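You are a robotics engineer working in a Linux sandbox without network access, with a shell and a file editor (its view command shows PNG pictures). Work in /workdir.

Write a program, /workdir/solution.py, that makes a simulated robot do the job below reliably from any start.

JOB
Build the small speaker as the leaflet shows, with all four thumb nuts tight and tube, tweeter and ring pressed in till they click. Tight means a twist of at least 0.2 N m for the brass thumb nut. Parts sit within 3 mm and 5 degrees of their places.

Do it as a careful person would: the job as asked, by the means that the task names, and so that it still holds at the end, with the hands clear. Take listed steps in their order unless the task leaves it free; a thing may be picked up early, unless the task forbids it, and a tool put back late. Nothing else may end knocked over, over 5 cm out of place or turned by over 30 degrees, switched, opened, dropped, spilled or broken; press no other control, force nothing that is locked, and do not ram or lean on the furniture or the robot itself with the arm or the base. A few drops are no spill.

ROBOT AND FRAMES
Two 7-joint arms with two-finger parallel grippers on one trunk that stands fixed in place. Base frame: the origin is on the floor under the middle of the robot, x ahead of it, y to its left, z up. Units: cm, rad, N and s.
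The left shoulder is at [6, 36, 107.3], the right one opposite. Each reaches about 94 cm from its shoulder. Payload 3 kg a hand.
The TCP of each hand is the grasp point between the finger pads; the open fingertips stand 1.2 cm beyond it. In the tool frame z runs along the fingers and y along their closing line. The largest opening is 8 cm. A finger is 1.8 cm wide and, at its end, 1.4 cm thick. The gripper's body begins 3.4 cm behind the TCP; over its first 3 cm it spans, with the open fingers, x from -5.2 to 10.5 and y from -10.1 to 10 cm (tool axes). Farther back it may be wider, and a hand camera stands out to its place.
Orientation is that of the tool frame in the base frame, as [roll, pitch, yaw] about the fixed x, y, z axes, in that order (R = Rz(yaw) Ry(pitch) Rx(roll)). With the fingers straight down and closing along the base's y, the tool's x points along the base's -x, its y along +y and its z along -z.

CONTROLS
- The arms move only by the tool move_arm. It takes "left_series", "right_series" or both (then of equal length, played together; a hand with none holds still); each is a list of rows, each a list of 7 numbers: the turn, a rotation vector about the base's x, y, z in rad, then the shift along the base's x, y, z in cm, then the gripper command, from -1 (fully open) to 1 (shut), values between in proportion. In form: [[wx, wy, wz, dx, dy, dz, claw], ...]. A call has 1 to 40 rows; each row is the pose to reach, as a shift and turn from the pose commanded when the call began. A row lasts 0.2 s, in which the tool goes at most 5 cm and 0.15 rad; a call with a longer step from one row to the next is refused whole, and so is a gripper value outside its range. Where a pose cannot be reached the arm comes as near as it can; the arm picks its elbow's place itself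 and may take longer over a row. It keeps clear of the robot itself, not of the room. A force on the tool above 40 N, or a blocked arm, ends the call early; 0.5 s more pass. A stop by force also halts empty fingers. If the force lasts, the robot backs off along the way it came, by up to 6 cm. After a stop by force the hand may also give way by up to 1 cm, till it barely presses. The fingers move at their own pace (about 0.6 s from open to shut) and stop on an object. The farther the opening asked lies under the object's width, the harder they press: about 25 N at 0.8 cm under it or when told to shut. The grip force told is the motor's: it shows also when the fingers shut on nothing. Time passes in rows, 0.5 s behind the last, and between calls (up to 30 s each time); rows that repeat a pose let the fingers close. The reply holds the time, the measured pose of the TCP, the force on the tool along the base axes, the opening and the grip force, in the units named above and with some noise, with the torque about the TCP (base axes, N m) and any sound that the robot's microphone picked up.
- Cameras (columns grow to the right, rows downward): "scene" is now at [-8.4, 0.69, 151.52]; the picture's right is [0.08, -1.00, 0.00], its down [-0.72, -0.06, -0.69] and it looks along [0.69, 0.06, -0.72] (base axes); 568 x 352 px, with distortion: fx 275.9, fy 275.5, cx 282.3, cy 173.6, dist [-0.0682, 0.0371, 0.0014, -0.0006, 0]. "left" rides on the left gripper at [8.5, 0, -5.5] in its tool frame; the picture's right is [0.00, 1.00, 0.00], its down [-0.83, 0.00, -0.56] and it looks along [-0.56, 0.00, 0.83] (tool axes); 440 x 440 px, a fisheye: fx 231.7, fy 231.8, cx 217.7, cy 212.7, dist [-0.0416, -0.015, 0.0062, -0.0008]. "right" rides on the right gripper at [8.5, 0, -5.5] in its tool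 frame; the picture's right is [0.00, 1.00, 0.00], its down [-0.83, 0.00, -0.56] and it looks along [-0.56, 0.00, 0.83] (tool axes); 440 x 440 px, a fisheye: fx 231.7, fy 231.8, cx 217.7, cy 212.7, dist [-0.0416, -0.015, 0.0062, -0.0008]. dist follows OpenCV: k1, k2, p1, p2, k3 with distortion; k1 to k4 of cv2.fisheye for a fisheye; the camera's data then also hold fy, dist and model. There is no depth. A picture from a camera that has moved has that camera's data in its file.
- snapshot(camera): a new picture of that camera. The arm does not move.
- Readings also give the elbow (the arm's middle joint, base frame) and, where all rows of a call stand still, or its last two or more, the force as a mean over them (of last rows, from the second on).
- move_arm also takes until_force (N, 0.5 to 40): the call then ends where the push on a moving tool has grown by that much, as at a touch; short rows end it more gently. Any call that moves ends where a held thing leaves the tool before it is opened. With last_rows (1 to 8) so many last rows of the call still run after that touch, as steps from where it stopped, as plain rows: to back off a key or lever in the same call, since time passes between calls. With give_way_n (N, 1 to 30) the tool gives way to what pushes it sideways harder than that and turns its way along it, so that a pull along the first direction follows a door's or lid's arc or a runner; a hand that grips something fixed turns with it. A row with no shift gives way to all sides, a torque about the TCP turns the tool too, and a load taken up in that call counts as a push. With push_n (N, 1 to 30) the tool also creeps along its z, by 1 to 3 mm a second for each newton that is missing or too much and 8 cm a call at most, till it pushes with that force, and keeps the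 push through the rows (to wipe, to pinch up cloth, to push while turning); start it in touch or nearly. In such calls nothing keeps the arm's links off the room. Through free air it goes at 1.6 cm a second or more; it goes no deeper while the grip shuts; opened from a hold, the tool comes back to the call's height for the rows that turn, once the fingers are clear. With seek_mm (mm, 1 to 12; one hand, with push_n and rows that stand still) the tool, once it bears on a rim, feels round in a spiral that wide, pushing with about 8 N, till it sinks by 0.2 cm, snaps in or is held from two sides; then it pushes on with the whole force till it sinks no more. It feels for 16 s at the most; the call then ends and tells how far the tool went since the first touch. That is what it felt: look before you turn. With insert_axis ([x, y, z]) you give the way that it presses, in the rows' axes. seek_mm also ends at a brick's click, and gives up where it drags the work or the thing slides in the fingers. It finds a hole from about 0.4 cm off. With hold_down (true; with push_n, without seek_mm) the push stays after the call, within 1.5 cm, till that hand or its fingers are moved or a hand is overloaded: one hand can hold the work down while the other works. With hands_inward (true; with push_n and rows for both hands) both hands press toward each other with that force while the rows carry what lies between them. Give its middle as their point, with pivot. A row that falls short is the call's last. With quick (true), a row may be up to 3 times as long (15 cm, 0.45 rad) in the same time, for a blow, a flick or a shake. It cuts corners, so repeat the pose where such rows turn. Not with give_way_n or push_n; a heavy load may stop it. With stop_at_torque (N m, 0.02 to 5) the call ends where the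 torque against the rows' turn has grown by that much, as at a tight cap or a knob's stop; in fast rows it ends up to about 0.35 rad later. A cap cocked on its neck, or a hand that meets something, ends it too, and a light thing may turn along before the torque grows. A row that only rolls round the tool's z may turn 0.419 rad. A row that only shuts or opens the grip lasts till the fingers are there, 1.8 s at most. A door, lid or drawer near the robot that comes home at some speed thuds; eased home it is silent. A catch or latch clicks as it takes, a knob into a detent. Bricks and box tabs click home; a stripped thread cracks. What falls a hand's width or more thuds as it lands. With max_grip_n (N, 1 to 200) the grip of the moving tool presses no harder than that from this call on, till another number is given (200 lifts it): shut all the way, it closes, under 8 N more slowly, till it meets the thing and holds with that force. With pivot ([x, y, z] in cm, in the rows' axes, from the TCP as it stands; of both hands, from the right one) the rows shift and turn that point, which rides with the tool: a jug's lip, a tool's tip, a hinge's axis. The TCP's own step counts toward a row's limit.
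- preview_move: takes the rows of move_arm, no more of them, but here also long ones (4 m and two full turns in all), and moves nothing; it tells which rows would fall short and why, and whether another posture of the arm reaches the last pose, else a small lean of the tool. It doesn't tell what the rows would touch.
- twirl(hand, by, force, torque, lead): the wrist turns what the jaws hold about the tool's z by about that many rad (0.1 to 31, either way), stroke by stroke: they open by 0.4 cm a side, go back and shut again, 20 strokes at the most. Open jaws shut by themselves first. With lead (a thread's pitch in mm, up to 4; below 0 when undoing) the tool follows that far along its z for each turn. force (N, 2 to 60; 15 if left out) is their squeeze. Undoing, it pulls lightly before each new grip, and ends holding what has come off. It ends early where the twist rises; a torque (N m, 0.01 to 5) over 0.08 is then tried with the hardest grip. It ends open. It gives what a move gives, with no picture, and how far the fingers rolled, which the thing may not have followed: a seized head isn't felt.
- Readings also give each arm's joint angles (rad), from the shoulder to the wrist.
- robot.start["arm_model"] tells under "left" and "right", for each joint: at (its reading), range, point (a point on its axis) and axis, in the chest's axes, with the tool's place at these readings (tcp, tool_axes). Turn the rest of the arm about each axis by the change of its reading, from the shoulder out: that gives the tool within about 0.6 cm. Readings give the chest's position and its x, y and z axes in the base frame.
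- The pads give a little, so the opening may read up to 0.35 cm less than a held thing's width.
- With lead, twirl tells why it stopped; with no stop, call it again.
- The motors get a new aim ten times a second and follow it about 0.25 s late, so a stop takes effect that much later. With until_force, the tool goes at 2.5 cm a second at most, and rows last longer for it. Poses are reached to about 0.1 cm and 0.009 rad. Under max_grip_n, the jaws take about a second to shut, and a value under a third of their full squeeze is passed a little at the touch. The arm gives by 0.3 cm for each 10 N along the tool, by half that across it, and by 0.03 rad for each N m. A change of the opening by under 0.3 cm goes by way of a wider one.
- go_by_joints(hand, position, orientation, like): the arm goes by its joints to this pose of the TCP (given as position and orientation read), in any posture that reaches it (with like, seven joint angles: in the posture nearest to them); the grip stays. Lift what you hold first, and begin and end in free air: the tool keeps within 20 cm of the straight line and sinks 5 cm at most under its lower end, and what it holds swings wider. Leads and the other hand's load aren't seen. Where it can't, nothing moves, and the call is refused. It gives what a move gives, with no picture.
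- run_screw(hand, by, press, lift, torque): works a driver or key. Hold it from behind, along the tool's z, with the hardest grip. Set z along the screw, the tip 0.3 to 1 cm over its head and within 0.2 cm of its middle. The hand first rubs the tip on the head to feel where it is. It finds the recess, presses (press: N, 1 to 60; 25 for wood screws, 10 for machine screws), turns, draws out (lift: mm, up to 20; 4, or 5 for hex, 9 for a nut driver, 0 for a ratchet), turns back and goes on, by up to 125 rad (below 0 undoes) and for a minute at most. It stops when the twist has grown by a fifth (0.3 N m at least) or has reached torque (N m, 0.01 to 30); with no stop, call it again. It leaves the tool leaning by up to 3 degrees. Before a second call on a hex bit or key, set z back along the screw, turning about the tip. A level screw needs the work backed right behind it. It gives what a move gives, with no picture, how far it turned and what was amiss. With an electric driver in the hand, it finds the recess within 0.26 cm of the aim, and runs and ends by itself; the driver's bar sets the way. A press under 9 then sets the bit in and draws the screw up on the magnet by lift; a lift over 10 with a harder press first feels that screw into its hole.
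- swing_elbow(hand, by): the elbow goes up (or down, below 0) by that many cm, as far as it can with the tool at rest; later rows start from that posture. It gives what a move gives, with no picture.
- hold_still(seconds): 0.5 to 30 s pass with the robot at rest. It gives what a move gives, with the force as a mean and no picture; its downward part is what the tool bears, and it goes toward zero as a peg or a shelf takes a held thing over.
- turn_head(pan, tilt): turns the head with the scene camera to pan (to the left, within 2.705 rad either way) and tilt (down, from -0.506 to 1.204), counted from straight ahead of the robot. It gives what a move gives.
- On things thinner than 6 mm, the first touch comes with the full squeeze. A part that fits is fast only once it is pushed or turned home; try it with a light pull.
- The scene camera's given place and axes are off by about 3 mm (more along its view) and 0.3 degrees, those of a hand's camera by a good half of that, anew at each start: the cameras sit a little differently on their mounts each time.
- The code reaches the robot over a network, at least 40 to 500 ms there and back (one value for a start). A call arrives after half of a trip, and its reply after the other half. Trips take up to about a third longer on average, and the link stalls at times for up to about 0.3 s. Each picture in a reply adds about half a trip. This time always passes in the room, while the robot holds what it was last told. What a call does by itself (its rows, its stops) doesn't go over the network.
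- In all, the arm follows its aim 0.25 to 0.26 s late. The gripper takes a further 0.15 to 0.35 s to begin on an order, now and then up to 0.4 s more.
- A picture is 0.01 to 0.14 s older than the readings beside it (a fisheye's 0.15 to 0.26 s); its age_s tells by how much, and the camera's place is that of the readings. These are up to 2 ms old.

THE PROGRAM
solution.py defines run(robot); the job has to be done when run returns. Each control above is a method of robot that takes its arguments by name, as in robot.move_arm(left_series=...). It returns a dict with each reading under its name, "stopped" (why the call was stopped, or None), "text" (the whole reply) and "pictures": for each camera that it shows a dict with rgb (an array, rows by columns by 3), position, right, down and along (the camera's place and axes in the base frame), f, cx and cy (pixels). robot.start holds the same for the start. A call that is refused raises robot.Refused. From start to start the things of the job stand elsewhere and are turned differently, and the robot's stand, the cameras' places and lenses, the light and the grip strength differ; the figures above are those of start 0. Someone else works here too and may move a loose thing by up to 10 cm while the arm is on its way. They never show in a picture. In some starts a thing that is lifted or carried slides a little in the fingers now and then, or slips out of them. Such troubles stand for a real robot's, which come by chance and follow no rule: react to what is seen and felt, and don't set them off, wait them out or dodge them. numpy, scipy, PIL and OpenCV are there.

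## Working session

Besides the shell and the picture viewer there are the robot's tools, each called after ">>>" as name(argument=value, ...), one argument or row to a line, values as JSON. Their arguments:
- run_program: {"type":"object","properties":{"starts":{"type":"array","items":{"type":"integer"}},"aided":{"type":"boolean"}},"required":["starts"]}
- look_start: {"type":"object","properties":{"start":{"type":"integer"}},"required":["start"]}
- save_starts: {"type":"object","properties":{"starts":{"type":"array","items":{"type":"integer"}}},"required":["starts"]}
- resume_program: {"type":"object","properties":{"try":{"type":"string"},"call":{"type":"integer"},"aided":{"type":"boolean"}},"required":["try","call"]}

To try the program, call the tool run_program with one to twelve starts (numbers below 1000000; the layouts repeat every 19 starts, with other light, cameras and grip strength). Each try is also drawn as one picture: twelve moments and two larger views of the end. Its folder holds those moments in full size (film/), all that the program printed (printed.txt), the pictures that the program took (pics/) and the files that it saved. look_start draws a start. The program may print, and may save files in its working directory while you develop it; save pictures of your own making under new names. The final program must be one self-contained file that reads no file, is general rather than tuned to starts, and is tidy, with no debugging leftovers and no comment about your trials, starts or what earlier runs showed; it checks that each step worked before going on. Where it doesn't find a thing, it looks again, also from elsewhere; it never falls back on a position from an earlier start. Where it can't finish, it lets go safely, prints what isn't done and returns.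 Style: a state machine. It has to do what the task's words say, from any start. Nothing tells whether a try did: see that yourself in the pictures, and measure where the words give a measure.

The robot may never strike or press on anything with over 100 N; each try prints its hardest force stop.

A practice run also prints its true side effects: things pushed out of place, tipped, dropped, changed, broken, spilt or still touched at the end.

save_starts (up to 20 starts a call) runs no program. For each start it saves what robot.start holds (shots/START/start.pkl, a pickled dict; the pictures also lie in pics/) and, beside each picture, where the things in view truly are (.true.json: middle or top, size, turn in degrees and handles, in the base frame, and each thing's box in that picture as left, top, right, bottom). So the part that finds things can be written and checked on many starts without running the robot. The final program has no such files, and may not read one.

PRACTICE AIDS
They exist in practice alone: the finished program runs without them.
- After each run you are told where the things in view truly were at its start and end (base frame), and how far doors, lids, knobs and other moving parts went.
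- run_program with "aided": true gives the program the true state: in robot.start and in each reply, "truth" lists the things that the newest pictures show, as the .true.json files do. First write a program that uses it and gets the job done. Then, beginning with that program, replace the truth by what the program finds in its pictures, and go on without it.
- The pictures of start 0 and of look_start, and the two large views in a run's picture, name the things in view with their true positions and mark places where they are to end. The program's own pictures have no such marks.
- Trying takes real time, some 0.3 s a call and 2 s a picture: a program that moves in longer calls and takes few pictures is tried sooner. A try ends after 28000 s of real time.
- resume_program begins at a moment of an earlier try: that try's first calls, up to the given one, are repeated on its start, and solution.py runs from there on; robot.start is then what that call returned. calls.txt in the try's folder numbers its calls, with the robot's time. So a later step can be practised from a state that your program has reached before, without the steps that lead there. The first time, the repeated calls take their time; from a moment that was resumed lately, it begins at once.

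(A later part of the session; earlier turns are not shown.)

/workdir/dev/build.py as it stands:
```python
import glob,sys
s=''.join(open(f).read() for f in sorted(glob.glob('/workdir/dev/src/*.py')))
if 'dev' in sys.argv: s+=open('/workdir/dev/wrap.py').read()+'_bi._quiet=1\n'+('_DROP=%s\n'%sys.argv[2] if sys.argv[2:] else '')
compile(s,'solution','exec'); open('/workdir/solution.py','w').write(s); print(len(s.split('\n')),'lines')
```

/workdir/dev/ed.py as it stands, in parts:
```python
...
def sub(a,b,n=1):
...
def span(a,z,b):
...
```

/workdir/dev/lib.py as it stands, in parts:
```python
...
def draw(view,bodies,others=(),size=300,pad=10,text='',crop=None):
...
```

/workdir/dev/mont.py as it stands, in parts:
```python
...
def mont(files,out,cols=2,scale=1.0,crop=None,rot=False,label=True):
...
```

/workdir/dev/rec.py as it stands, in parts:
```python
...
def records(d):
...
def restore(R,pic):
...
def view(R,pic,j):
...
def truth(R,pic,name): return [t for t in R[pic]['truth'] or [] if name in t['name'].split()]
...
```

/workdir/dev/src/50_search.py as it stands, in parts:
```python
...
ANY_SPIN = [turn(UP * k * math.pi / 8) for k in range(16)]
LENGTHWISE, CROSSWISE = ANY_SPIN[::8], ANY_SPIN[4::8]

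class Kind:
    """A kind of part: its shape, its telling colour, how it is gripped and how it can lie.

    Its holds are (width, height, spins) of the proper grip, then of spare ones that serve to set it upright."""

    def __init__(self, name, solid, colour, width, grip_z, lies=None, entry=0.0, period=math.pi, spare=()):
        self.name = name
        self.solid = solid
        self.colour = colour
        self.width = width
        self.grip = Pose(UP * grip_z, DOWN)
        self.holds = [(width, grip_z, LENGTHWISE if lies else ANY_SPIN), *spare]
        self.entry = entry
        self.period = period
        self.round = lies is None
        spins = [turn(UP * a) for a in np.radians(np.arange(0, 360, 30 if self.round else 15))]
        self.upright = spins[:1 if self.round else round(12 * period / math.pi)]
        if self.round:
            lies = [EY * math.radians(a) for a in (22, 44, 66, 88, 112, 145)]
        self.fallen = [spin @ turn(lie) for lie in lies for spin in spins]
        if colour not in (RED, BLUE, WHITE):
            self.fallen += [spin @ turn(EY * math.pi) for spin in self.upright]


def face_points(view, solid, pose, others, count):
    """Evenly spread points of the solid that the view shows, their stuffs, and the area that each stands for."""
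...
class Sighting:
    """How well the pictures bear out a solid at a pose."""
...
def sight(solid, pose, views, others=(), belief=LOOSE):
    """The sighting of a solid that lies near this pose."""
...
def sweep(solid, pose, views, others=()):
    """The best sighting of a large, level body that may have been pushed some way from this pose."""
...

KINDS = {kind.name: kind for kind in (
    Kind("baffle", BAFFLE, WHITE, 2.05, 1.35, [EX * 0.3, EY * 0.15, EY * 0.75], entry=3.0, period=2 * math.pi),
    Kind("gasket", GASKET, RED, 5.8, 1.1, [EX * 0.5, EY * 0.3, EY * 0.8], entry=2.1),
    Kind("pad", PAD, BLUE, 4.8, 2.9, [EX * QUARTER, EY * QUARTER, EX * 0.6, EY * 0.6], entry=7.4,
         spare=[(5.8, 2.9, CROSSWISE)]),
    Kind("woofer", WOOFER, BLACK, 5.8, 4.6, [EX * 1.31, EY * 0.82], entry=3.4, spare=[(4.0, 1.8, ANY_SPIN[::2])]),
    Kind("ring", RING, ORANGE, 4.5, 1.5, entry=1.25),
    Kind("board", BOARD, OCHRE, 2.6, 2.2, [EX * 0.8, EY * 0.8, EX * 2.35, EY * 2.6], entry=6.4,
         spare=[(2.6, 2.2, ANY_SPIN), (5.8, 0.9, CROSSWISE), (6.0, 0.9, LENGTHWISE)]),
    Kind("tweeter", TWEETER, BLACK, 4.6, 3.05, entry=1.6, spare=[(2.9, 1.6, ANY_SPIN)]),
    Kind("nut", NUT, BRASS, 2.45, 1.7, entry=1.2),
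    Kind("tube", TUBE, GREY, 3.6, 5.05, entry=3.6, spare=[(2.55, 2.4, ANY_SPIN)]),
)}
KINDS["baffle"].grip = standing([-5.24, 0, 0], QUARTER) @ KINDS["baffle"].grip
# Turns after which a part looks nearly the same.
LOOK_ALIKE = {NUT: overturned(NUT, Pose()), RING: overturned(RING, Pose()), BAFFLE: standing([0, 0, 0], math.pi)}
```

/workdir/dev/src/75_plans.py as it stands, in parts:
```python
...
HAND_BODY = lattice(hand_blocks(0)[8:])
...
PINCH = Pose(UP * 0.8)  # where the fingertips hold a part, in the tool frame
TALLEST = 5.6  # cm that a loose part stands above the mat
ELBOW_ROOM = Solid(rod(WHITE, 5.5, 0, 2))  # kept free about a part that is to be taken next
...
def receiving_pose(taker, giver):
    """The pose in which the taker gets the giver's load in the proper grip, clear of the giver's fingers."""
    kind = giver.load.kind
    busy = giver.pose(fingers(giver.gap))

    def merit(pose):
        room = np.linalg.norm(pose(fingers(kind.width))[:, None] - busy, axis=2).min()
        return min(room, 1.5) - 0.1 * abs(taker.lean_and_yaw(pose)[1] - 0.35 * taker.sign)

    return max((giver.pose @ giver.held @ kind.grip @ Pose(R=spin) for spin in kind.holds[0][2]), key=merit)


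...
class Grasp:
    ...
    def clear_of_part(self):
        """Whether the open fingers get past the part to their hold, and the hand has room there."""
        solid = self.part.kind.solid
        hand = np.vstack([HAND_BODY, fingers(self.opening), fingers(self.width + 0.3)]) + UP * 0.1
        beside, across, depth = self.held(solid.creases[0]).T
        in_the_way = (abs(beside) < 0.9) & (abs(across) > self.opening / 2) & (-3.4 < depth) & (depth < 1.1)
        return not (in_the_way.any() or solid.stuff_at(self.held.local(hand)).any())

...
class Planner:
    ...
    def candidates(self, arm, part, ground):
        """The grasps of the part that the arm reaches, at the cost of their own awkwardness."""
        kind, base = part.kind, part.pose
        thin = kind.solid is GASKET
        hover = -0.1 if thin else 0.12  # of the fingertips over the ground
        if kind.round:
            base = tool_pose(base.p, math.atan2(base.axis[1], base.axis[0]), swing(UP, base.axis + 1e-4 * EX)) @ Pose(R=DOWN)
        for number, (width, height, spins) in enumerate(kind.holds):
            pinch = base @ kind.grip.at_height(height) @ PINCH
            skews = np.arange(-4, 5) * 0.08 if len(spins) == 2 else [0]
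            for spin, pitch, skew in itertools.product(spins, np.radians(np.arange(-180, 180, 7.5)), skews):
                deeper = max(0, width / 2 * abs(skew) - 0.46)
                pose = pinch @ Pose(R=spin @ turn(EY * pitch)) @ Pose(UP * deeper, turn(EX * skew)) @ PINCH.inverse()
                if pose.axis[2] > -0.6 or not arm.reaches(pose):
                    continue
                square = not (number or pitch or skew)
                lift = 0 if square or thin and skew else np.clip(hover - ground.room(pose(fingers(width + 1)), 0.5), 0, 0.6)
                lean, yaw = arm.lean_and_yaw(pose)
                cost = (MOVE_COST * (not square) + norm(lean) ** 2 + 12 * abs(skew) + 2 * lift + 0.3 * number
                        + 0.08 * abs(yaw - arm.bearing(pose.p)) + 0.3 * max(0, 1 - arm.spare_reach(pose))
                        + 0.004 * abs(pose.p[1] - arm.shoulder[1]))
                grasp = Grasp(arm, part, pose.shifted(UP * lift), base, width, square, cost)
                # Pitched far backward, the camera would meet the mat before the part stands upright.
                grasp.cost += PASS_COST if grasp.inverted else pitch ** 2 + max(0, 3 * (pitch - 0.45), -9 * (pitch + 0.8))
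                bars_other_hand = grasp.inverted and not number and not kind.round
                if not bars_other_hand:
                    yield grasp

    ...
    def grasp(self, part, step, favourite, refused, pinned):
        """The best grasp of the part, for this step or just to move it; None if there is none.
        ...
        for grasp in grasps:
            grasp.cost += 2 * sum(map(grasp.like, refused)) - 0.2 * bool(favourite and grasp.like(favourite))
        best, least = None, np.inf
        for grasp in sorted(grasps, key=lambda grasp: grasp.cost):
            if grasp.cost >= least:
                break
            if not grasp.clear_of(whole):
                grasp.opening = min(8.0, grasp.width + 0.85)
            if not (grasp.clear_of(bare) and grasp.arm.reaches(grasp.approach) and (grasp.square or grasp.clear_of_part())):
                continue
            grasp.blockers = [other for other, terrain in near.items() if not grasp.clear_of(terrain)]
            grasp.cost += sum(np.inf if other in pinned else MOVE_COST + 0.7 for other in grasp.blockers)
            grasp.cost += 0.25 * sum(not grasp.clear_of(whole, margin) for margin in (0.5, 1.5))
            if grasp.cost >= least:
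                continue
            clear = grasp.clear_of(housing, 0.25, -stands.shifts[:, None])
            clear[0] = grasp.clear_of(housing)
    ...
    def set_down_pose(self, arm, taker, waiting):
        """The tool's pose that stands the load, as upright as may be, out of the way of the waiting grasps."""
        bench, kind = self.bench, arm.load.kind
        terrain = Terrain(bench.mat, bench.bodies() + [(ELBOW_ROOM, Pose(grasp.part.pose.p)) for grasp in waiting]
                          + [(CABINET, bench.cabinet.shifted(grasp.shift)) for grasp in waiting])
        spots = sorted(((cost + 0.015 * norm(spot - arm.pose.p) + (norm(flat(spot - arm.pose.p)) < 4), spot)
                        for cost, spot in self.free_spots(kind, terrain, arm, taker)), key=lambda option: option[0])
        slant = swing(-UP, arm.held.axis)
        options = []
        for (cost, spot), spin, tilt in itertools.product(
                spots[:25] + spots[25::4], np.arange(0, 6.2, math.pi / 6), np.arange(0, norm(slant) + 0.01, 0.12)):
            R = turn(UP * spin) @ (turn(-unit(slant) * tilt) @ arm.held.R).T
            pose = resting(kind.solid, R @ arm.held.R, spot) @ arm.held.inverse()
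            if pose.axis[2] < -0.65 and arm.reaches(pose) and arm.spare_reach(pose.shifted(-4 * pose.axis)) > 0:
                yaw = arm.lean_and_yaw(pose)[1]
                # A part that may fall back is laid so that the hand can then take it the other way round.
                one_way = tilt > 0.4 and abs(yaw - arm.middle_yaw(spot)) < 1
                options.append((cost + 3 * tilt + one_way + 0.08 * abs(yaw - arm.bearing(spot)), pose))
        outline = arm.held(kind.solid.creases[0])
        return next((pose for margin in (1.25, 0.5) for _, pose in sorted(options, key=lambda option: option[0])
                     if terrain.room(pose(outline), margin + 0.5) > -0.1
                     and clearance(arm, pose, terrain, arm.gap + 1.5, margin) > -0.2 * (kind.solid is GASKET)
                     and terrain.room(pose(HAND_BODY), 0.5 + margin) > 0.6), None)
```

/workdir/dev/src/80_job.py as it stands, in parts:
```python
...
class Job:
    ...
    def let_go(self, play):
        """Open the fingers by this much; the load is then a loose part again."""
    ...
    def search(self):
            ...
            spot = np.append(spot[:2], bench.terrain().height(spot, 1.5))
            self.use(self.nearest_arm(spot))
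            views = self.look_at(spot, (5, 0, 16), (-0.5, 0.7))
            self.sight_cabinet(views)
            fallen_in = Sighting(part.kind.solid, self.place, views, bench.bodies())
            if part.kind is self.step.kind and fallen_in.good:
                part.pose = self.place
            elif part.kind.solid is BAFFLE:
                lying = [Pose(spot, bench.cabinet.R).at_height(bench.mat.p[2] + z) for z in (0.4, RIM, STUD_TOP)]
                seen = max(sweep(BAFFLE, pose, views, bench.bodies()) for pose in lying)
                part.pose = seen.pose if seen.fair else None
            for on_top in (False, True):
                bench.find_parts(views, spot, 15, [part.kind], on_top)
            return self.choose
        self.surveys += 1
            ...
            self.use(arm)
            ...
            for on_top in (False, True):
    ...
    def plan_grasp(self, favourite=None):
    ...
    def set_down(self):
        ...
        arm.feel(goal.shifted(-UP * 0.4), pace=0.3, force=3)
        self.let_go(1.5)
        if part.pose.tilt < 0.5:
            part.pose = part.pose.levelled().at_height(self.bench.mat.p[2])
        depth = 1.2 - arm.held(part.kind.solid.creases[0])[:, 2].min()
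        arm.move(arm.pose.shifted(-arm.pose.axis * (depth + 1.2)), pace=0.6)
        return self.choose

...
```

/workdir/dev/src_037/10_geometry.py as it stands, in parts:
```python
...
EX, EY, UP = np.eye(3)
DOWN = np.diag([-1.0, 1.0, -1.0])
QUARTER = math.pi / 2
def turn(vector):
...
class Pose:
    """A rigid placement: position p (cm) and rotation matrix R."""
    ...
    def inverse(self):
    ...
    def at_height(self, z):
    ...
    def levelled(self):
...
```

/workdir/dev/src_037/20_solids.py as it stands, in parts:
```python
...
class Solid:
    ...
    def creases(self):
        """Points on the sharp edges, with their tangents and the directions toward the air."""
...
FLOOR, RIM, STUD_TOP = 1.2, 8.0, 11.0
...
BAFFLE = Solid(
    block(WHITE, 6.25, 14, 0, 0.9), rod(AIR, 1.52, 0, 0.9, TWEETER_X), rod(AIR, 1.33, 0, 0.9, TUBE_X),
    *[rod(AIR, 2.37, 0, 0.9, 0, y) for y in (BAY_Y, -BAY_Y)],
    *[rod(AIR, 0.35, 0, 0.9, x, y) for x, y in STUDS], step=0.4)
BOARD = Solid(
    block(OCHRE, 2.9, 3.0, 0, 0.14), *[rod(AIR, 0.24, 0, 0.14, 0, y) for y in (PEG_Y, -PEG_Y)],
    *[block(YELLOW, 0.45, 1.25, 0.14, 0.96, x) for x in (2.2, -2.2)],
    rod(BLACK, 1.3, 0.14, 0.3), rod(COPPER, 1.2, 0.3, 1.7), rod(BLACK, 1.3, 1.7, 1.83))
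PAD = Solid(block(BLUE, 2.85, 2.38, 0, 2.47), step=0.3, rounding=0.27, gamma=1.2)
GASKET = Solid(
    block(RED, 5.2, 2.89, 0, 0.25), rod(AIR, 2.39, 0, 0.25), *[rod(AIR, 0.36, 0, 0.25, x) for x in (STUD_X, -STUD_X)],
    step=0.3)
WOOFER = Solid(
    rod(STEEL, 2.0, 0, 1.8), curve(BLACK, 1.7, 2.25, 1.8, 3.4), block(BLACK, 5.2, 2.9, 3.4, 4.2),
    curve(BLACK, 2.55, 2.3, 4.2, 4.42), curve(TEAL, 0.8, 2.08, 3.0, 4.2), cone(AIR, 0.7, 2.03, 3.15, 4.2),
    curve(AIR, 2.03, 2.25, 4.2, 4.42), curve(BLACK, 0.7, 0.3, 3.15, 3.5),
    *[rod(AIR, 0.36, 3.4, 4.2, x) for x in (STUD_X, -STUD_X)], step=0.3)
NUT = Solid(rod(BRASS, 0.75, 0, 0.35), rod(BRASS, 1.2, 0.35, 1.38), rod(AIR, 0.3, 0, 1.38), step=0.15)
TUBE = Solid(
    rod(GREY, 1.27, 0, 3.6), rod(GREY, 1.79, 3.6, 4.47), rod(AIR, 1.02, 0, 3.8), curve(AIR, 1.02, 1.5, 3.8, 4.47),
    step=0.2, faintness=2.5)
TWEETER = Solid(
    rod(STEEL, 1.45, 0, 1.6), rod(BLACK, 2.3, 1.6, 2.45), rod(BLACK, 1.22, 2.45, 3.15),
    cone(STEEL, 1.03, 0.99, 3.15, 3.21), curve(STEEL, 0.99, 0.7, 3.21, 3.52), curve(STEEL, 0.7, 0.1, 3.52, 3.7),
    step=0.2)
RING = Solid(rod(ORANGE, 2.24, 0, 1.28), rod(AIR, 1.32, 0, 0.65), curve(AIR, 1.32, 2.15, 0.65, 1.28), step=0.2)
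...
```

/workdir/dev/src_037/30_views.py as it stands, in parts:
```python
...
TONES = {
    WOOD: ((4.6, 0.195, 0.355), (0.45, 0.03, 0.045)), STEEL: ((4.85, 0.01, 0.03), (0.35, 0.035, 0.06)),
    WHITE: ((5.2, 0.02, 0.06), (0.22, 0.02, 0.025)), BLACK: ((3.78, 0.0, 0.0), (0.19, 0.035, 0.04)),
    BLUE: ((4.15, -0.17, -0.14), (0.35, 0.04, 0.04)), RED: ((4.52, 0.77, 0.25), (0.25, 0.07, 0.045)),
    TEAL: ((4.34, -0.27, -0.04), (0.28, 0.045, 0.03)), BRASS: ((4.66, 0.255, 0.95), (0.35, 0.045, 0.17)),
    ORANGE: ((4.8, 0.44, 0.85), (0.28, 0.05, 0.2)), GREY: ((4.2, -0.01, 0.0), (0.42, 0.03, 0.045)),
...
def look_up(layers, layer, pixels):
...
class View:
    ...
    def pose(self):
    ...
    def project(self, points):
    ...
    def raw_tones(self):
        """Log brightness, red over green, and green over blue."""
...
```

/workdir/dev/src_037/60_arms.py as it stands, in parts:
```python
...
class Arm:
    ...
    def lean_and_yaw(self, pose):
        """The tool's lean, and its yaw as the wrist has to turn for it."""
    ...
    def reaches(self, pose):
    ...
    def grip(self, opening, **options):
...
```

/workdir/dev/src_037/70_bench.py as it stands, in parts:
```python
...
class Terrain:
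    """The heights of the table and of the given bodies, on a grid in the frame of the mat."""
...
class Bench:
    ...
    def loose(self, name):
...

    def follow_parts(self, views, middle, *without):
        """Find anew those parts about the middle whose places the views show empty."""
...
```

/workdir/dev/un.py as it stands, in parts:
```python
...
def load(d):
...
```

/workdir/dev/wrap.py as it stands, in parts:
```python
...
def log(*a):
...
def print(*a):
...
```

```bash
cd /workdir/dev; cat > e.py <<'E'
from ed import *
span("class Kind:","        self.entry = entry",'''def hold(width, z, spins, x=0.0):
    """A hold on a part: the width between the fingers, the TCP in the part's frame, and the tool's turns that suit."""
    return width, np.array([x, 0, z]), spins


class Kind:
    """A kind of part: its shape, its telling colour, how it is gripped and how it can lie.

    Its first hold is the proper grip; the others are spare ones that serve to set it upright."""

    def __init__(self, name, solid, colour, holds, lies=None, entry=0.0, period=math.pi):
        self.name = name
        self.solid = solid
        self.colour = colour
        self.holds = holds
        self.width, point, self.spins = holds[0]
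        self.grip = Pose(point, DOWN @ self.spins[0])
''')
span("KINDS = {kind.name","# Turns after which",'''KINDS = {kind.name: kind for kind in (
    Kind("baffle", BAFFLE, WHITE,
         [hold(width, 1.35, CROSSWISE, x) for width, x in ((2.05, -5.24), (2.36, 5.07), (2.42, -0.36))],
         [EX * 0.3, EY * 0.15, EY * 0.75], entry=3.0, period=2 * math.pi),
    Kind("gasket", GASKET, RED, [hold(5.8, 1.1, LENGTHWISE)], [EX * 0.5, EY * 0.3, EY * 0.8], entry=2.1),
    Kind("pad", PAD, BLUE, [hold(4.8, 2.9, LENGTHWISE), hold(5.8, 2.9, CROSSWISE)],
         [EX * QUARTER, EY * QUARTER, EX * 0.6, EY * 0.6], entry=7.4),
    Kind("woofer", WOOFER, BLACK, [hold(5.8, 4.6, LENGTHWISE), hold(4.0, 1.8, ANY_SPIN[::2])],
         [EX * 1.31, EY * 0.82], entry=3.4),
    Kind("ring", RING, ORANGE, [hold(4.5, 1.5, ANY_SPIN)], entry=1.25),
    Kind("board", BOARD, OCHRE,
         [hold(2.6, 2.2, LENGTHWISE), hold(2.6, 2.2, ANY_SPIN), hold(5.8, 0.9, CROSSWISE), hold(6.0, 0.9, LENGTHWISE)],
         [EX * 0.8, EY * 0.8, EX * 2.35, EY * 2.6], entry=6.4),
    Kind("tweeter", TWEETER, BLACK, [hold(4.6, 3.05, ANY_SPIN), hold(2.9, 1.6, ANY_SPIN)], entry=1.6),
    Kind("nut", NUT, BRASS, [hold(2.45, 1.7, ANY_SPIN)], entry=1.2),
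    Kind("tube", TUBE, GREY, [hold(3.6, 5.05, ANY_SPIN), hold(2.55, 2.4, ANY_SPIN)], entry=3.6),
)}
''')
sub("kind.grip @ Pose(R=spin) for spin in kind.holds[0][2])","Pose(kind.grip.p, DOWN @ spin) for spin in kind.spins)")
sub("""        for number, (width, height, spins) in enumerate(kind.holds):
            pinch = base @ kind.grip.at_height(height) @ PINCH
""","""        pitches = [0] if kind.solid is BAFFLE else np.radians(np.arange(-180, 180, 7.5))
        for number, (width, point, spins) in enumerate(kind.holds):
            pinch = base @ Pose(point, DOWN) @ PINCH
""")
sub("itertools.product(spins, np.radians(np.arange(-180, 180, 7.5)), skews)","itertools.product(spins, pitches, skews)")
sub("""        solid = self.part.kind.solid
        hand = np.vstack([HAND_BODY""","""        solid = self.part.kind.solid
        if self.square or solid is BAFFLE and not self.rough:
            return True
        hand = np.vstack([HAND_BODY""")
sub("and (grasp.square or grasp.clear_of_part()))","and grasp.clear_of_part())")
sub("""        bench, kind = self.bench, arm.load.kind
        terrain = Terrain(bench.mat, bench.bodies() +""","""        bench, kind = self.bench, arm.load.kind
        if kind.solid is BAFFLE:
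            return bench.mat @ ON_STRIPS @ arm.held.inverse()
        terrain = Terrain(bench.mat, bench.bodies() +""")
sub("""TALLEST = 5.6""","""ON_STRIPS = Pose([-10.8, 0, 0.7])  # where the baffle is laid back, in the mat's frame
TALLEST = 5.6""")
sub("""        self.let_go(1.5)
        if part.pose.tilt < 0.5:
            part.pose = part.pose.levelled().at_height(self.bench.mat.p[2])
        depth = 1.2 - arm.held(part.kind.solid.creases[0])[:, 2].min()
""","""        self.let_go(1.5)
        outline = arm.held(part.kind.solid.creases[0])
        if part.pose.tilt < 0.5:
            part.pose = part.pose.levelled().at_height(goal(outline)[:, 2].min())
        depth = 1.2 - outline[:, 2].min()
""")
span("                lying = [Pose(spot, bench.cabinet.R)","            for on_top in","""                part.pose = bench.find_baffle(views, spot)
""")
sub("""    def follow_parts(self, views""",'''    def find_baffle(self, views, spot):
        """The pose of a baffle that fell about the spot, onto the mat, onto the cabinet or against it; or None."""
        bodies = self.bodies()
        lies = [(z, 0 * EX) for z in (0.4, RIM, STUD_TOP)] + [(RIM + 0.5, tip * 0.25) for tip in (EX, -EX, EY, -EY)]
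        starts = [Pose(spot, self.cabinet.R @ turn(tip)).at_height(self.mat.p[2] + z) for z, tip in lies + [(0.7, -EY * 0.75)]]
        seen = max(sight(BAFFLE, sweep(BAFFLE, start, views, bodies).pose, views, bodies) for start in starts)
        return seen.pose if seen.fair else None

    def follow_parts(self, views''')
E
python e.py; cat > t.py <<'E'
from rec import *
for run,s,pat in [('038',s,'FORCED baffle') for s in (404,409,412,413,414,415,416,417)]+[('037',s,'baffle slipped') for s in (401,405,407,409)]:
    d='../runs/%s_start%d'%(run,s); R=records(d)
    A=open(d+'/log.txt').read().split(pat); L=A[-1]
    pics=[int(x) for x in re.findall(r' pic (\d+)',L)[:2]]
    spot=np.array([float(x) for x in re.findall(r'-> \[([^\]]*)\]',A[-2])[-1].split()])
    j=restore(R,pics[1]); b=j.bench; V=[view(R,p,j) for p in pics]; p=b.loose('baffle')[0]; p.pose=None; j.step=b.steps[3]
    if run=='038':
        for st in b.steps: st.done=False
    t=time.time(); P=b.find_baffle(V,spot)
    print(s,[ (t['centre'],t['yaw'],t['tilt']) for t in truth(R,pics[0],'baffle')], P and (P(BAFFLE.middle),round(math.degrees(P.yaw)),round(math.degrees(P.tilt))),round(time.time()-t))
    if P:
        p.pose=P; j.part=p; g=j.plan_grasp()
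        print('    ',g and (g.arm.side,g.held.inverse().p,g.arm.lean_and_yaw(g.pose),g.held.tilt,g.direct,round(g.cost,1),g.ready,g.rough))
        if g and not g.direct:
            g.arm.load=p; g.arm.held=g.held; q=j.planner.set_down_pose(g.arm,g.arm,[]); print('       down',q.p,g.arm.lean_and_yaw(q),g.arm.reaches(q))
E
OMP_NUM_THREADS=1 python t.py
```

```text
404 [([79.1, -5.7, 85.1], -85.0, 16)] (array([79.042, -5.666, 85.1  ]), 7, 16) 28
     ('right', array([-5.24, -0.  ,  1.35]), (array([-0.118, -0.251,  0.   ]), 1.6686512812619763), 3.141592653589793, np.True_, np.float64(0.3), True, False)
409 [([65.7, -1.9, 78.7], -90.0, 39)] (array([65.708, -1.855, 78.723]), 0, 38) 26
     ('right', array([5.07, 0.  , 1.35]), (array([-0.  , -0.67,  0.  ]), 1.571024875199005), 3.141592653589793, np.False_, np.float64(4.2), True, False)
       down [63.349 -2.778 75.833] (array([ 0., -0.,  0.]), 1.5694231996663068) True
412 [([66.7, 2.8, 79.1], -90.0, 43)] (array([66.724,  2.745, 79.063]), 0, 43) 25
     ('left', array([ 5.07, -0.  ,  1.35]), (array([-0.002, -0.749,  0.   ]), -1.5719127681025797), 3.141592611442945, np.False_, np.float64(4.3), True, False)
       down [63.366  2.146 75.827] (array([ 0.,  0., -0.]), -1.5712723349856403) True
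413 [([63.2, 1.3, 79.3], -90.0, 58)] (array([63.25 ,  1.228, 79.3  ]), 0, 58) 25
     ('left', array([ 5.197, -0.   ,  1.34 ]), (array([ 0.   , -0.851,  0.   ]), -1.5713197203260323), 2.9815926535897925, np.False_, np.float64(6.7), True, False)
       down [58.541  2.331 75.832] (array([ 0.  ,  0.16, -0.  ]), -1.5715721110299732) True
414 [([71.4, 7.3, 79.0], -88.0, 41)] None 24
415 [([65.9, 6.1, 79.0], -93.0, 40)] (array([65.933,  6.127, 78.987]), -5, 39) 24
     ('left', array([ 5.07, -0.  ,  1.35]), (array([-0.008, -0.687,  0.   ]), -1.635535946290308), 3.141592653589793, np.False_, np.float64(4.2), True, False)
       down [63.104  5.552 75.823] (array([ 0., -0.,  0.]), -1.5798041430104928) True
416 [([72.6, -12.2, 82.2], -92.0, 0)] (array([ 72.595, -12.201,  82.268]), -2, 0) 24
     ('right', array([-5.24, -0.  ,  1.35]), (array([ 0.001, -0.001,  0.   ]), 1.5369164697376243), 3.1415926237874707, np.True_, np.float64(0.2), True, False)
417 [([74.2, -4.0, 84.3], -85.0, 8)] (array([74.166, -3.968, 84.242]), 6, 8) 27
     ('right', array([-5.24,  0.  ,  1.35]), (array([-0.145, -0.021,  0.   ]), 1.6685458466241345), 3.1415926325163688, np.True_, np.float64(0.2), True, False)
401 [([81.5, 5.1, 82.2], -89.0, 0)] (array([81.49 ,  5.118, 82.216]), 1, 0) 29
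     ('left', array([-5.24, -0.  ,  1.35]), (array([-0.001,  0.001,  0.   ]), -1.5578351937150405), 3.141592653589793, np.True_, np.float64(0.2), True, False)
405 [([64.3, -2.5, 74.9], -90.0, 0)] (array([64.222, -2.494, 74.95 ]), 0, 0) 23
     ('right', array([-5.24, -0.  ,  1.35]), (array([-0.   , -0.001,  0.   ]), 1.5750142567924994), 3.141592653589793, np.True_, np.float64(0.2), True, False)
407 [([78.3, -4.3, 85.2], -90.0, 0)] (array([78.267, -4.229, 85.249]), 0, 0) 24
     ('right', array([-5.24, -0.  ,  1.35]), (array([-0.001, -0.004,  0.   ]), 1.5673707577932097), 3.1415926088863095, np.True_, np.float64(0.2), True, False)
409 [([73.5, -2.9, 85.2], -91.0, 0)] (array([73.503, -2.939, 85.23 ]), -1, 0) 23
     ('right', array([-5.24, -0.  ,  1.35]), (array([-0.002, -0.003,  0.   ]), 1.5560629338885004), 3.1415926088863095, np.True_, np.float64(0.2), True, False)
```

```bash
cd /workdir/dev; cat > t2.py <<'E'
from rec import *
d='../runs/038_start414'; R=records(d)
L=open(d+'/log.txt').read()
P=None
for p in sorted(R):
    j=restore(R,p); q=j.bench.loose('baffle')[0].pose
    if p>23 and q and abs(q.yaw)<0.3: P=q; break
print(p,P.p)
ims=[]
for p in [22,23]+list(range(p-2,p+14)):
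    j=restore(R,p); b=j.bench; part=b.loose('baffle')[0]; v=view(R,p,j); s=Sighting(BAFFLE,P,[v],b.bodies(part)); print(p,round(s.score),round(s.edges,2),round(s.colour,2),round(s.shown,2),s.fair,s.absent)
    if p<24 or not s.fair: ims.append(draw(v,[(BAFFLE,P)],b.bodies(part),text=str(p)))
mont(ims[:8],'/tmp/m.png',4)
E
OMP_NUM_THREADS=1 python t2.py; grep -n "odds" src/30_views.py; sed -n '/def odds/,/def gaps/p' src/30_views.py; grep -n "WHITE" src/20_solids.py src/30_views.py | head -4; sed -n 1,22p src/20_solids.py
```

```text
38 [71.601  7.301 78.753]
22 115 0.88 0.52 1.0 False False
23 104 0.83 0.69 0.8 True False
36 153 0.9 0.87 0.94 True False
37 130 0.84 0.87 0.62 True False
38 139 0.87 0.77 1.0 True False
39 118 0.8 0.72 0.8 True False
40 124 0.9 0.57 1.0 False False
41 73 0.82 0.47 0.87 False True
42 115 0.9 0.89 0.74 True False
43 105 0.87 0.52 1.0 False False
44 128 0.8 0.79 0.8 True False
45 76 0.84 0.35 1.0 False True
46 101 0.91 0.71 0.75 True False
47 68 0.88 0.5 0.75 False True
48 125 0.85 0.79 0.83 True False
49 5 0.68 0.47 0.05 False False
50 0 0.0 0.0 0.0 False False
51 54 0.63 0.93 0.56 True False
58:        self._odds = None
138:    def odds(self):
140:        if self._odds is None:
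148:            self._odds = np.zeros((len(TONES) + 1, *self.free.shape), np.int8)
150:                self._odds[stuff] = np.clip(likeness(stuff) - np.maximum(rest, -4.5) + 0.5, -2, 2) * 50 * self.free
151:        return self._odds
    def odds(self):
        """For each stuff and pixel, how far the colour speaks for it against the background: -100 to 100."""
        if self._odds is None:
            tones = cv2.split(self.raw_tones() - self.camera.white.astype(np.float32))

            def likeness(stuff):
                mean, spread = TONES[stuff]
                return -3 * np.log1p(sum(((t - m) / s) ** 2 for t, m, s in zip(tones, mean, spread)) / 5)

            rest = np.maximum.reduce([likeness(stuff) for stuff in (FELT, PINE, WOOD, WHITE)])
            self._odds = np.zeros((len(TONES) + 1, *self.free.shape), np.int8)
            for stuff in TONES:
                self._odds[stuff] = np.clip(likeness(stuff) - np.maximum(rest, -4.5) + 0.5, -2, 2) * 50 * self.free
        return self._odds

    @property
    def gaps(self):
src/20_solids.py:3:(AIR, WOOD, STEEL, WHITE, BLACK, BLUE, RED, TEAL, BRASS, ORANGE, GREY, OCHRE, YELLOW, COPPER,
src/20_solids.py:152:    block(WHITE, 6.25, 14, 0, 0.9), rod(AIR, 1.52, 0, 0.9, TWEETER_X), rod(AIR, 1.33, 0, 0.9, TUBE_X),
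src/20_solids.py:185:        block(WHITE, 1.7, 10.1, -4.0, -3.4), block(WHITE, 2.7, 10.2, -10.0, -3.9),
src/20_solids.py:187:        block(BLACK, 2.7, 0.8, -10.0, -7.0, 5.3), block(WHITE, 5.0, 5.0, -24.0, -10.0)]
# ---------------------------------------------------------------- shapes of the things

(AIR, WOOD, STEEL, WHITE, BLACK, BLUE, RED, TEAL, BRASS, ORANGE, GREY, OCHRE, YELLOW, COPPER,
 FELT, PINE) = range(16)


def block(stuff, half_x, half_y, z0, z1, x=0.0, y=0.0):
    return 0, stuff, x, y, z0, z1, half_x, half_y


def cone(stuff, r0, r1, z0, z1, x=0.0, y=0.0):
    return 1, stuff, x, y, z0, z1, r0, r1


def curve(stuff, r0, r1, z0, z1):
    """A cone that stands for a rounded surface: its rims are no edges."""
    return 2, stuff, 0.0, 0.0, z0, z1, r0, r1


def rod(stuff, r, z0, z1, x=0.0, y=0.0):
    return cone(stuff, r, r, z0, z1, x, y)
```

```bash
cd /workdir/dev; cat >> t2.py <<'E'
for p in (22,45):
    j=restore(R,p); b=j.bench; part=b.loose('baffle')[0]; v=view(R,p,j)
    pts,stuff,_,_=face_points(v,BAFFLE,P,b.bodies(part),36); px=v.project(pts); o=look_up(v.odds,stuff,px); c=v.rgb[px[:,1].round().astype(int),px[:,0].round().astype(int)]
    print(np.percentile(c[o<=-20],[5,50,95],axis=0),np.percentile(c[o>-20],[5,50,95],axis=0),v.camera.white,TONES[WHITE],np.percentile(v.raw_tones()[px[:,1].round().astype(int),px[:,0].round().astype(int)][o<=-20],[5,50,95],axis=0))
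E
OMP_NUM_THREADS=1 python t2.py | tail -15;  sed -n '/def raw_tones/,/def odds/p' src/30_views.py
```

```text
51 54 0.63 0.93 0.56 True False
[[196.75 176.45 146.85]
 [255.   255.   255.  ]
 [255.   255.   255.  ]] [[195.8 177.  152. ]
 [254.  239.  210. ]
 [255.  255.  252. ]] [ 0.192 -0.019  0.067] ((5.2, 0.02, 0.06), (0.22, 0.02, 0.025)) [[ 5.255 -0.002 -0.002]
 [ 5.586  0.     0.   ]
 [ 5.587  0.068  0.11 ]]
[[191.55 169.1  134.4 ]
 [255.   255.   255.  ]
 [255.   255.   255.  ]] [[215.3 196.  167.3]
 [255.  252.5 223. ]
 [255.  255.  254. ]] [ 0.192 -0.019  0.067] ((5.2, 0.02, 0.06), (0.22, 0.02, 0.025)) [[ 5.231 -0.002 -0.002]
 [ 5.586  0.     0.   ]
 [ 5.587  0.117  0.189]]
    def raw_tones(self):
        """Log brightness, red over green, and green over blue."""
        r, g, b = cv2.split(np.log(cv2.GaussianBlur(self.rgb.astype(np.float32), (0, 0), 0.7) + 12))
        return cv2.merge([(r + g) / 2, r - g, g - b])

    @property
    def odds(self):
```

```bash
cd /workdir/dev; grep -n "self.free" src/30_views.py | head -5; cat > e.py <<'E'
from ed import *
sub("""-2, 2) * 50 * self.free
""","""-2, 2) * 50 * self.free
            burnt_out = self.rgb.min(2) > 245
            self._odds[WHITE][burnt_out & (self.free > 0)] = 25
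""")
E
python e.py; OMP_NUM_THREADS=1 python t2.py | head -19 | tr '\n' ';'; OMP_NUM_THREADS=1 timeout 500 ./fakes.sh "0 13"
```

```text
56:        self.free = self._free_pixels(gap)
111:        seen = sample(self.free, self.project(points), cv2.INTER_NEAREST) > 0
148:            self._odds = np.zeros((len(TONES) + 1, *self.free.shape), np.int8)
150:                self._odds[stuff] = np.clip(likeness(stuff) - np.maximum(rest, -4.5) + 0.5, -2, 2) * 50 * self.free
165:                self._gaps[k] = np.where(self.free, np.minimum(far * 4, 254), 255)
38 [71.601  7.301 78.753];22 194 0.88 0.97 1.0 True False;23 146 0.83 0.96 0.8 True False;36 173 0.9 0.96 0.94 True False;37 141 0.84 0.93 0.62 True False;38 184 0.87 0.96 1.0 True False;39 154 0.8 0.94 0.8 True False;40 183 0.9 0.93 1.0 True False;41 136 0.82 0.92 0.87 True False;42 115 0.9 0.89 0.74 True False;43 183 0.87 0.96 1.0 True False;44 154 0.8 0.94 0.8 True False;45 179 0.84 0.94 1.0 True False;46 134 0.91 0.94 0.75 True False;47 115 0.88 0.91 0.75 True False;48 151 0.85 0.97 0.83 True False;49 5 0.68 0.47 0.05 False False;50 0 0.0 0.0 0.0 False False;51 54 0.63 0.93 0.56 True False;The speaker is built.;t 940 calls 483 pics 94 cpu 72 mem 256;0 warn [] loose []; slides 3 setdowns nut tube 
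The speaker is built.;t 979 calls 499 pics 97 cpu 83 mem 255;13 warn [] loose []; slides 2 setdowns nut nut tweeter 
```

```bash
cd /workdir; python dev/build.py dev; cat dev/xF.py >> solution.py
```

```text
2291 lines
```

>>> run_program(
  starts=[404,409,412,413,414,415],
  aided=true,
)

```text
start 404: the program ran to its end; ended at 281 s after 124 calls; force stops 2, the hardest at 40 N; side effects: none; picture: runs/039_start404/film.png
truly, at the start (base frame, cm): open speaker cabinet middle [80.6, -4.5, 79.3], turned -89.0 degrees; crossover board middle [63.6, 39.9, 73.9], turned -160.0 degrees; speaker baffle middle [63.1, -4.6, 74.9], turned -89.0 degrees; damping pad middle [69.4, 14.4, 75.0], turned 168.0 degrees; fibre gasket middle [81.3, 28.0, 74.6], turned -89.0 degrees; small woofer middle [81.9, 17.0, 76.0], turned -86.0 degrees; damping pad middle [72.0, -40.4, 75.0], turned -10.0 degrees; fibre gasket middle [81.9, -37.0, 74.6], turned -89.0 degrees; small woofer middle [79.8, -26.3, 76.0], turned -175.0 degrees; brass thumb nut middle [76.0, 34.5, 74.0], turned 30.0 degrees; brass thumb nut middle [55.9, 22.9, 74.5], turned 18.0 degrees; brass thumb nut middle [55.2, -37.2, 74.1], turned 84.0 degrees; brass thumb nut middle [73.6, -33.5, 74.5], turned -75.0 degrees; dome tweeter middle [57.6, -22.8, 75.6], turned -102.0 degrees; waveguide ring middle [66.5, -27.3, 74.4], turned -114.0 degrees; bass tube middle [81.9, 38.8, 74.6], turned -164.0 degrees
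truly, at the end (base frame, cm): open speaker cabinet middle [80.6, -4.5, 79.3], turned -89.0 degrees; crossover board middle [63.6, 39.9, 73.9], turned -160.0 degrees; speaker baffle middle [62.5, -4.8, 74.9], turned -89.0 degrees; damping pad middle [69.4, 14.4, 75.0], turned 168.0 degrees; fibre gasket middle [81.3, 28.0, 74.6], turned -89.0 degrees; small woofer middle [81.9, 17.0, 76.0], turned -86.0 degrees; damping pad middle [72.0, -40.4, 75.0], turned -10.0 degrees; fibre gasket middle [81.9, -37.0, 74.6], turned -89.0 degrees; small woofer middle [79.8, -26.3, 76.0], turned -175.0 degrees; brass thumb nut middle [76.0, 34.5, 74.0], turned 30.0 degrees; brass thumb nut middle [55.9, 22.9, 74.5], turned 18.0 degrees; brass thumb nut middle [55.2, -37.2, 74.1], turned 84.0 degrees; brass thumb nut middle [73.6, -33.5, 74.5], turned -75.0 degrees; dome tweeter middle [57.6, -22.8, 75.6], turned -102.0 degrees; waveguide ring middle [66.5, -27.3, 74.4], turned -114.0 degrees; bass tube middle [81.9, 38.8, 74.6], turned -164.0 degrees
Not done: baffle, right gasket, left gas

start 409: the program ran to its end; ended at 233 s after 124 calls; force stops 0; side effects: none; picture: runs/039_start409/film.png
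truly, at the start (base frame, cm): open speaker cabinet middle [76.5, -2.7, 79.3], turned -90.0 degrees; crossover board middle [65.7, 29.5, 74.7], turned -4.0 degrees; speaker baffle middle [59.0, -2.7, 74.9], turned -90.0 degrees; damping pad middle [69.0, 37.9, 74.7], turned 43.0 degrees; fibre gasket middle [77.5, 29.8, 74.6], turned -90.0 degrees; small woofer middle [78.0, 18.8, 76.0], turned -87.0 degrees; damping pad middle [64.1, -29.2, 75.0], turned -62.0 degrees; fibre gasket middle [77.5, -35.2, 74.6], turned -90.0 degrees; small woofer middle [78.0, -24.2, 76.0], turned -93.0 degrees; brass thumb nut middle [56.5, 39.5, 73.7], turned -135.0 degrees; brass thumb nut middle [55.5, 26.2, 74.5], turned 19.0 degrees; brass thumb nut middle [50.6, -33.1, 74.0], turned 150.0 degrees; brass thumb nut middle [66.6, -46.0, 73.7], turned -151.0 degrees; dome tweeter middle [66.0, -40.1, 75.6], turned -88.0 degrees; waveguide ring middle [56.5, -45.3, 73.6], turned 174.0 degrees; bass tube middle [67.1, 22.3, 76.0], turned 18.0 degrees
truly, at the end (base frame, cm): open speaker cabinet middle [76.5, -2.7, 79.3], turned -90.0 degrees; crossover board middle [65.7, 29.5, 74.7], turned -4.0 degrees; speaker baffle middle [58.4, -2.9, 74.9], turned -90.0 degrees; damping pad middle [69.0, 37.9, 74.7], turned 43.0 degrees; fibre gasket middle [77.5, 29.8, 74.6], turned -90.0 degrees; small woofer middle [78.0, 18.8, 76.0], turned -87.0 degrees; damping pad middle [64.1, -29.2, 75.0], turned -62.0 degrees; fibre gasket middle [77.5, -35.2, 74.6], turned -90.0 degrees; small woofer middle [78.0, -24.2, 76.0], turned -93.0 degrees; brass thumb nut middle [56.5, 39.5, 73.7], turned -135.0 degrees; brass thumb nut middle [55.5, 26.2, 74.5], turned 19.0 degrees; brass thumb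 nut middle [50.6, -33.1, 74.0], turned 150.0 degrees; brass thumb nut middle [66.6, -46.0, 73.7], turned -151.0 degrees; dome tweeter middle [66.0, -40.1, 75.6], turned -88.0 degrees; waveguide ring middle [56.5, -45.3, 73.6], turned 174.0 degrees; bass tube middle [67.1, 22.3, 76.0], turned 18.0 degrees
Not done: baffle, right gasket, left gas

start 412: the program ran to its end; ended at 249 s after 123 calls; force stops 1, the hardest at 40 N; side effects: none; picture: runs/039_start412/film.png
truly, at the start (base frame, cm): open speaker cabinet middle [76.5, 2.3, 79.3], turned -90.0 degrees; crossover board middle [60.3, 31.5, 74.7], turned -75.0 degrees; speaker baffle middle [59.0, 2.3, 74.9], turned -90.0 degrees; damping pad middle [62.8, 22.8, 75.0], turned 143.0 degrees; fibre gasket middle [77.5, 34.8, 74.6], turned -90.0 degrees; small woofer middle [81.1, 24.1, 76.0], turned 99.0 degrees; damping pad middle [53.9, -38.7, 74.7], turned 32.0 degrees; fibre gasket middle [77.5, -30.2, 74.6], turned -90.0 degrees; small woofer middle [78.0, -19.2, 76.0], turned -93.0 degrees; brass thumb nut middle [71.5, 28.0, 74.5], turned 2.0 degrees; brass thumb nut middle [62.1, 41.3, 74.0], turned 8.0 degrees; brass thumb nut middle [83.8, -38.9, 73.7], turned 0.0 degrees; brass thumb nut middle [88.9, -26.7, 74.2], turned 97.0 degrees; dome tweeter middle [65.5, -37.9, 75.1], turned -68.0 degrees; waveguide ring middle [65.5, -24.2, 74.4], turned -35.0 degrees; bass tube middle [54.2, 43.9, 75.2], turned 162.0 degrees
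truly, at the end (base frame, cm): open speaker cabinet middle [76.5, 2.3, 79.3], turned -90.0 degrees; crossover board middle [60.3, 31.5, 74.7], turned -75.0 degrees; speaker baffle middle [58.2, 2.3, 74.9], turned -90.0 degrees; damping pad middle [62.8, 22.8, 75.0], turned 143.0 degrees; fibre gasket middle [77.5, 34.8, 74.6], turned -90.0 degrees; small woofer middle [81.1, 24.1, 76.0], turned 99.0 degrees; damping pad middle [53.9, -38.7, 74.7], turned 32.0 degrees; fibre gasket middle [77.5, -30.2, 74.6], turned -90.0 degrees; small woofer middle [78.0, -19.2, 76.0], turned -93.0 degrees; brass thumb nut middle [71.5, 28.0, 74.5], turned 2.0 degrees; brass thumb nut middle [62.1, 41.3, 74.0], turned 8.0 degrees; brass thumb nut middle [83.8, -38.9, 73.7], turned 0.0 degrees; brass thumb nut middle [88.9, -26.7, 74.2], turned 97.0 degrees; dome tweeter middle [65.5, -37.9, 75.1], turned -68.0 degrees; waveguide ring middle [65.5, -24.2, 74.4], turned -35.0 degrees; bass tube middle [54.2, 43.9, 75.2], turned 162.0 degrees
Not done: baffle, right gasket, left gas

start 413: the program ran to its end; ended at 244 s after 125 calls; force stops 3, the hardest at 40 N; side effects: none; picture: runs/039_start413/film.png
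truly, at the start (base frame, cm): open speaker cabinet middle [71.5, 2.3, 79.3], turned -90.0 degrees; crossover board middle [72.2, 44.9, 73.9], turned -55.0 degrees; speaker baffle middle [54.0, 2.3, 74.9], turned -90.0 degrees; damping pad middle [62.3, 25.5, 75.0], turned -47.0 degrees; fibre gasket middle [72.5, 34.8, 74.6], turned -90.0 degrees; small woofer middle [73.0, 23.8, 76.0], turned -87.0 degrees; damping pad middle [58.1, -40.6, 74.2], turned 10.0 degrees; fibre gasket middle [72.5, -30.2, 74.6], turned -90.0 degrees; small woofer middle [75.0, -19.0, 76.0], turned -65.0 degrees; brass thumb nut middle [45.6, 25.9, 74.1], turned 141.0 degrees; brass thumb nut middle [61.2, 39.5, 74.5], turned -41.0 degrees; brass thumb nut middle [56.6, -16.1, 74.5], turned 110.0 degrees; brass thumb nut middle [51.5, -37.9, 73.7], turned 34.0 degrees; dome tweeter middle [73.8, -38.2, 74.8], turned 151.0 degrees; waveguide ring middle [63.2, -28.7, 74.4], turned 3.0 degrees; bass tube middle [54.4, 44.8, 74.6], turned -9.0 degrees
truly, at the end (base frame, cm): open speaker cabinet middle [71.5, 2.3, 79.3], turned -90.0 degrees; crossover board middle [72.2, 44.9, 73.9], turned -55.0 degrees; speaker baffle middle [53.4, 2.4, 74.9], turned -90.0 degrees; damping pad middle [62.3, 25.5, 75.0], turned -47.0 degrees; fibre gasket middle [72.5, 34.8, 74.6], turned -90.0 degrees; small woofer middle [73.0, 23.8, 76.0], turned -87.0 degrees; damping pad middle [58.1, -40.6, 74.2], turned 10.0 degrees; fibre gasket middle [72.5, -30.2, 74.6], turned -90.0 degrees; small woofer middle [75.0, -19.0, 76.0], turned -65.0 degrees; brass thumb nut middle [45.6, 25.9, 74.1], turned 141.0 degrees; brass thumb nut middle [61.2, 39.5, 74.5], turned -41.0 degrees; brass thumb nut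 middle [56.6, -16.1, 74.5], turned 110.0 degrees; brass thumb nut middle [51.5, -37.9, 73.7], turned 34.0 degrees; dome tweeter middle [73.8, -38.2, 74.8], turned 151.0 degrees; waveguide ring middle [63.2, -28.7, 74.4], turned 3.0 degrees; bass tube middle [54.4, 44.8, 74.6], turned -9.0 degrees
Not done: baffle, right gasket, left gas

start 414: the program ran to its end; ended at 734 s after 377 calls; force stops 1, the hardest at 40 N; side effects: none; picture: runs/039_start414/film.png
truly, at the start (base frame, cm): open speaker cabinet middle [81.5, 7.3, 79.3], turned -90.0 degrees; crossover board middle [59.7, 46.0, 74.6], turned 15.0 degrees; speaker baffle middle [64.0, 7.3, 74.9], turned -90.0 degrees; damping pad middle [72.9, 49.0, 74.2], turned 178.0 degrees; fibre gasket middle [82.5, 39.8, 74.6], turned -90.0 degrees; small woofer middle [83.0, 28.8, 76.0], turned -87.0 degrees; damping pad middle [70.0, -14.2, 75.0], turned -86.0 degrees; fibre gasket middle [82.5, -25.2, 74.6], turned -90.0 degrees; small woofer middle [83.0, -14.2, 76.0], turned -93.0 degrees; brass thumb nut middle [73.4, 39.1, 74.5], turned -162.0 degrees; brass thumb nut middle [65.6, 31.1, 74.5], turned 83.0 degrees; brass thumb nut middle [55.7, -18.3, 74.1], turned -38.0 degrees; brass thumb nut middle [67.1, -20.6, 74.5], turned -121.0 degrees; dome tweeter middle [65.5, -35.5, 74.8], turned 48.0 degrees; waveguide ring middle [70.2, -26.8, 74.4], turned 155.0 degrees; bass tube middle [70.7, 30.1, 76.0], turned 63.0 degrees
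truly, at the end (base frame, cm): open speaker cabinet middle [78.4, 14.0, 79.3], turned -92.0 degrees; crossover board middle [59.7, 46.0, 74.6], turned 15.0 degrees; speaker baffle middle [78.5, 14.0, 82.2], turned -92.0 degrees; damping pad middle [72.9, 49.0, 74.2], turned 178.0 degrees; fibre gasket middle [82.5, 39.8, 74.6], turned -90.0 degrees; small woofer middle [60.8, 24.7, 76.0], turned -90.0 degrees; damping pad middle [69.8, -14.3, 75.0], turned -84.0 degrees; fibre gasket middle [78.3, -10.5, 73.9], turned -39.0 degrees; small woofer middle [86.0, -13.0, 76.0], turned 5.0 degrees; brass thumb nut middle [73.4, 39.1, 74.5], turned -162.0 degrees; brass thumb nut middle [65.6, 31.1, 74.5], turned 83.0 degrees; brass thumb nut middle [55.7, -18.3, 74.1], turned -38.0 degrees; brass thumb nut middle [67.1, -20.6, 74.5], turned -121.0 degrees; dome tweeter middle [65.5, -35.5, 74.8], turned 48.0 degrees; waveguide ring middle [70.2, -26.8, 74.4], turned 155.0 degrees; bass tube middle [70.7, 30.1, 76.0], turned 63.0 degrees
Not done: right gasket, left gasket

start 415: the program ran to its end; ended at 237 s after 125 calls; force stops 0; side effects: none; picture: runs/039_start415/film.png
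truly, at the start (base frame, cm): open speaker cabinet middle [76.2, 5.5, 79.3], turned -91.0 degrees; crossover board middle [66.3, 41.5, 74.7], turned 156.0 degrees; speaker baffle middle [58.7, 5.7, 74.9], turned -91.0 degrees; damping pad middle [64.9, 27.1, 75.0], turned -95.0 degrees; fibre gasket middle [77.5, 38.0, 74.6], turned -91.0 degrees; small woofer middle [77.9, 27.0, 76.0], turned -88.0 degrees; damping pad middle [64.5, -15.9, 75.0], turned -87.0 degrees; fibre gasket middle [76.9, -27.0, 74.6], turned -91.0 degrees; small woofer middle [77.5, -16.0, 76.0], turned -94.0 degrees; brass thumb nut middle [87.0, 24.2, 74.5], turned 115.0 degrees; brass thumb nut middle [55.2, 33.9, 74.5], turned 39.0 degrees; brass thumb nut middle [59.4, -29.9, 74.5], turned 77.0 degrees; brass thumb nut middle [54.5, -26.2, 74.5], turned 146.0 degrees; dome tweeter middle [64.7, -24.8, 75.6], turned -179.0 degrees; waveguide ring middle [52.5, -33.1, 74.2], turned -111.0 degrees; bass tube middle [58.6, 41.6, 76.0], turned 135.0 degrees
truly, at the end (base frame, cm): open speaker cabinet middle [76.2, 5.5, 79.3], turned -91.0 degrees; crossover board middle [66.3, 41.5, 74.7], turned 156.0 degrees; speaker baffle middle [58.1, 5.9, 74.9], turned -91.0 degrees; damping pad middle [64.9, 27.1, 75.0], turned -95.0 degrees; fibre gasket middle [77.5, 38.0, 74.6], turned -91.0 degrees; small woofer middle [77.9, 27.0, 76.0], turned -88.0 degrees; damping pad middle [64.5, -15.9, 75.0], turned -87.0 degrees; fibre gasket middle [76.9, -27.0, 74.6], turned -91.0 degrees; small woofer middle [77.5, -16.0, 76.0], turned -94.0 degrees; brass thumb nut middle [87.0, 24.2, 74.5], turned 115.0 degrees; brass thumb nut middle [55.2, 33.9, 74.5], turned 39.0 degrees; brass thumb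 nut middle [59.4, -29.9, 74.5], turned 77.0 degrees; brass thumb nut middle [54.5, -26.2, 74.5], turned 146.0 degrees; dome tweeter middle [64.7, -24.8, 75.6], turned -179.0 degrees; waveguide ring middle [52.5, -33.1, 74.2], turned -111.0 degrees; bass tube middle [58.6, 41.6, 76.0], turned 135.0 degrees
Not done: baffle, right gasket, left gas
```

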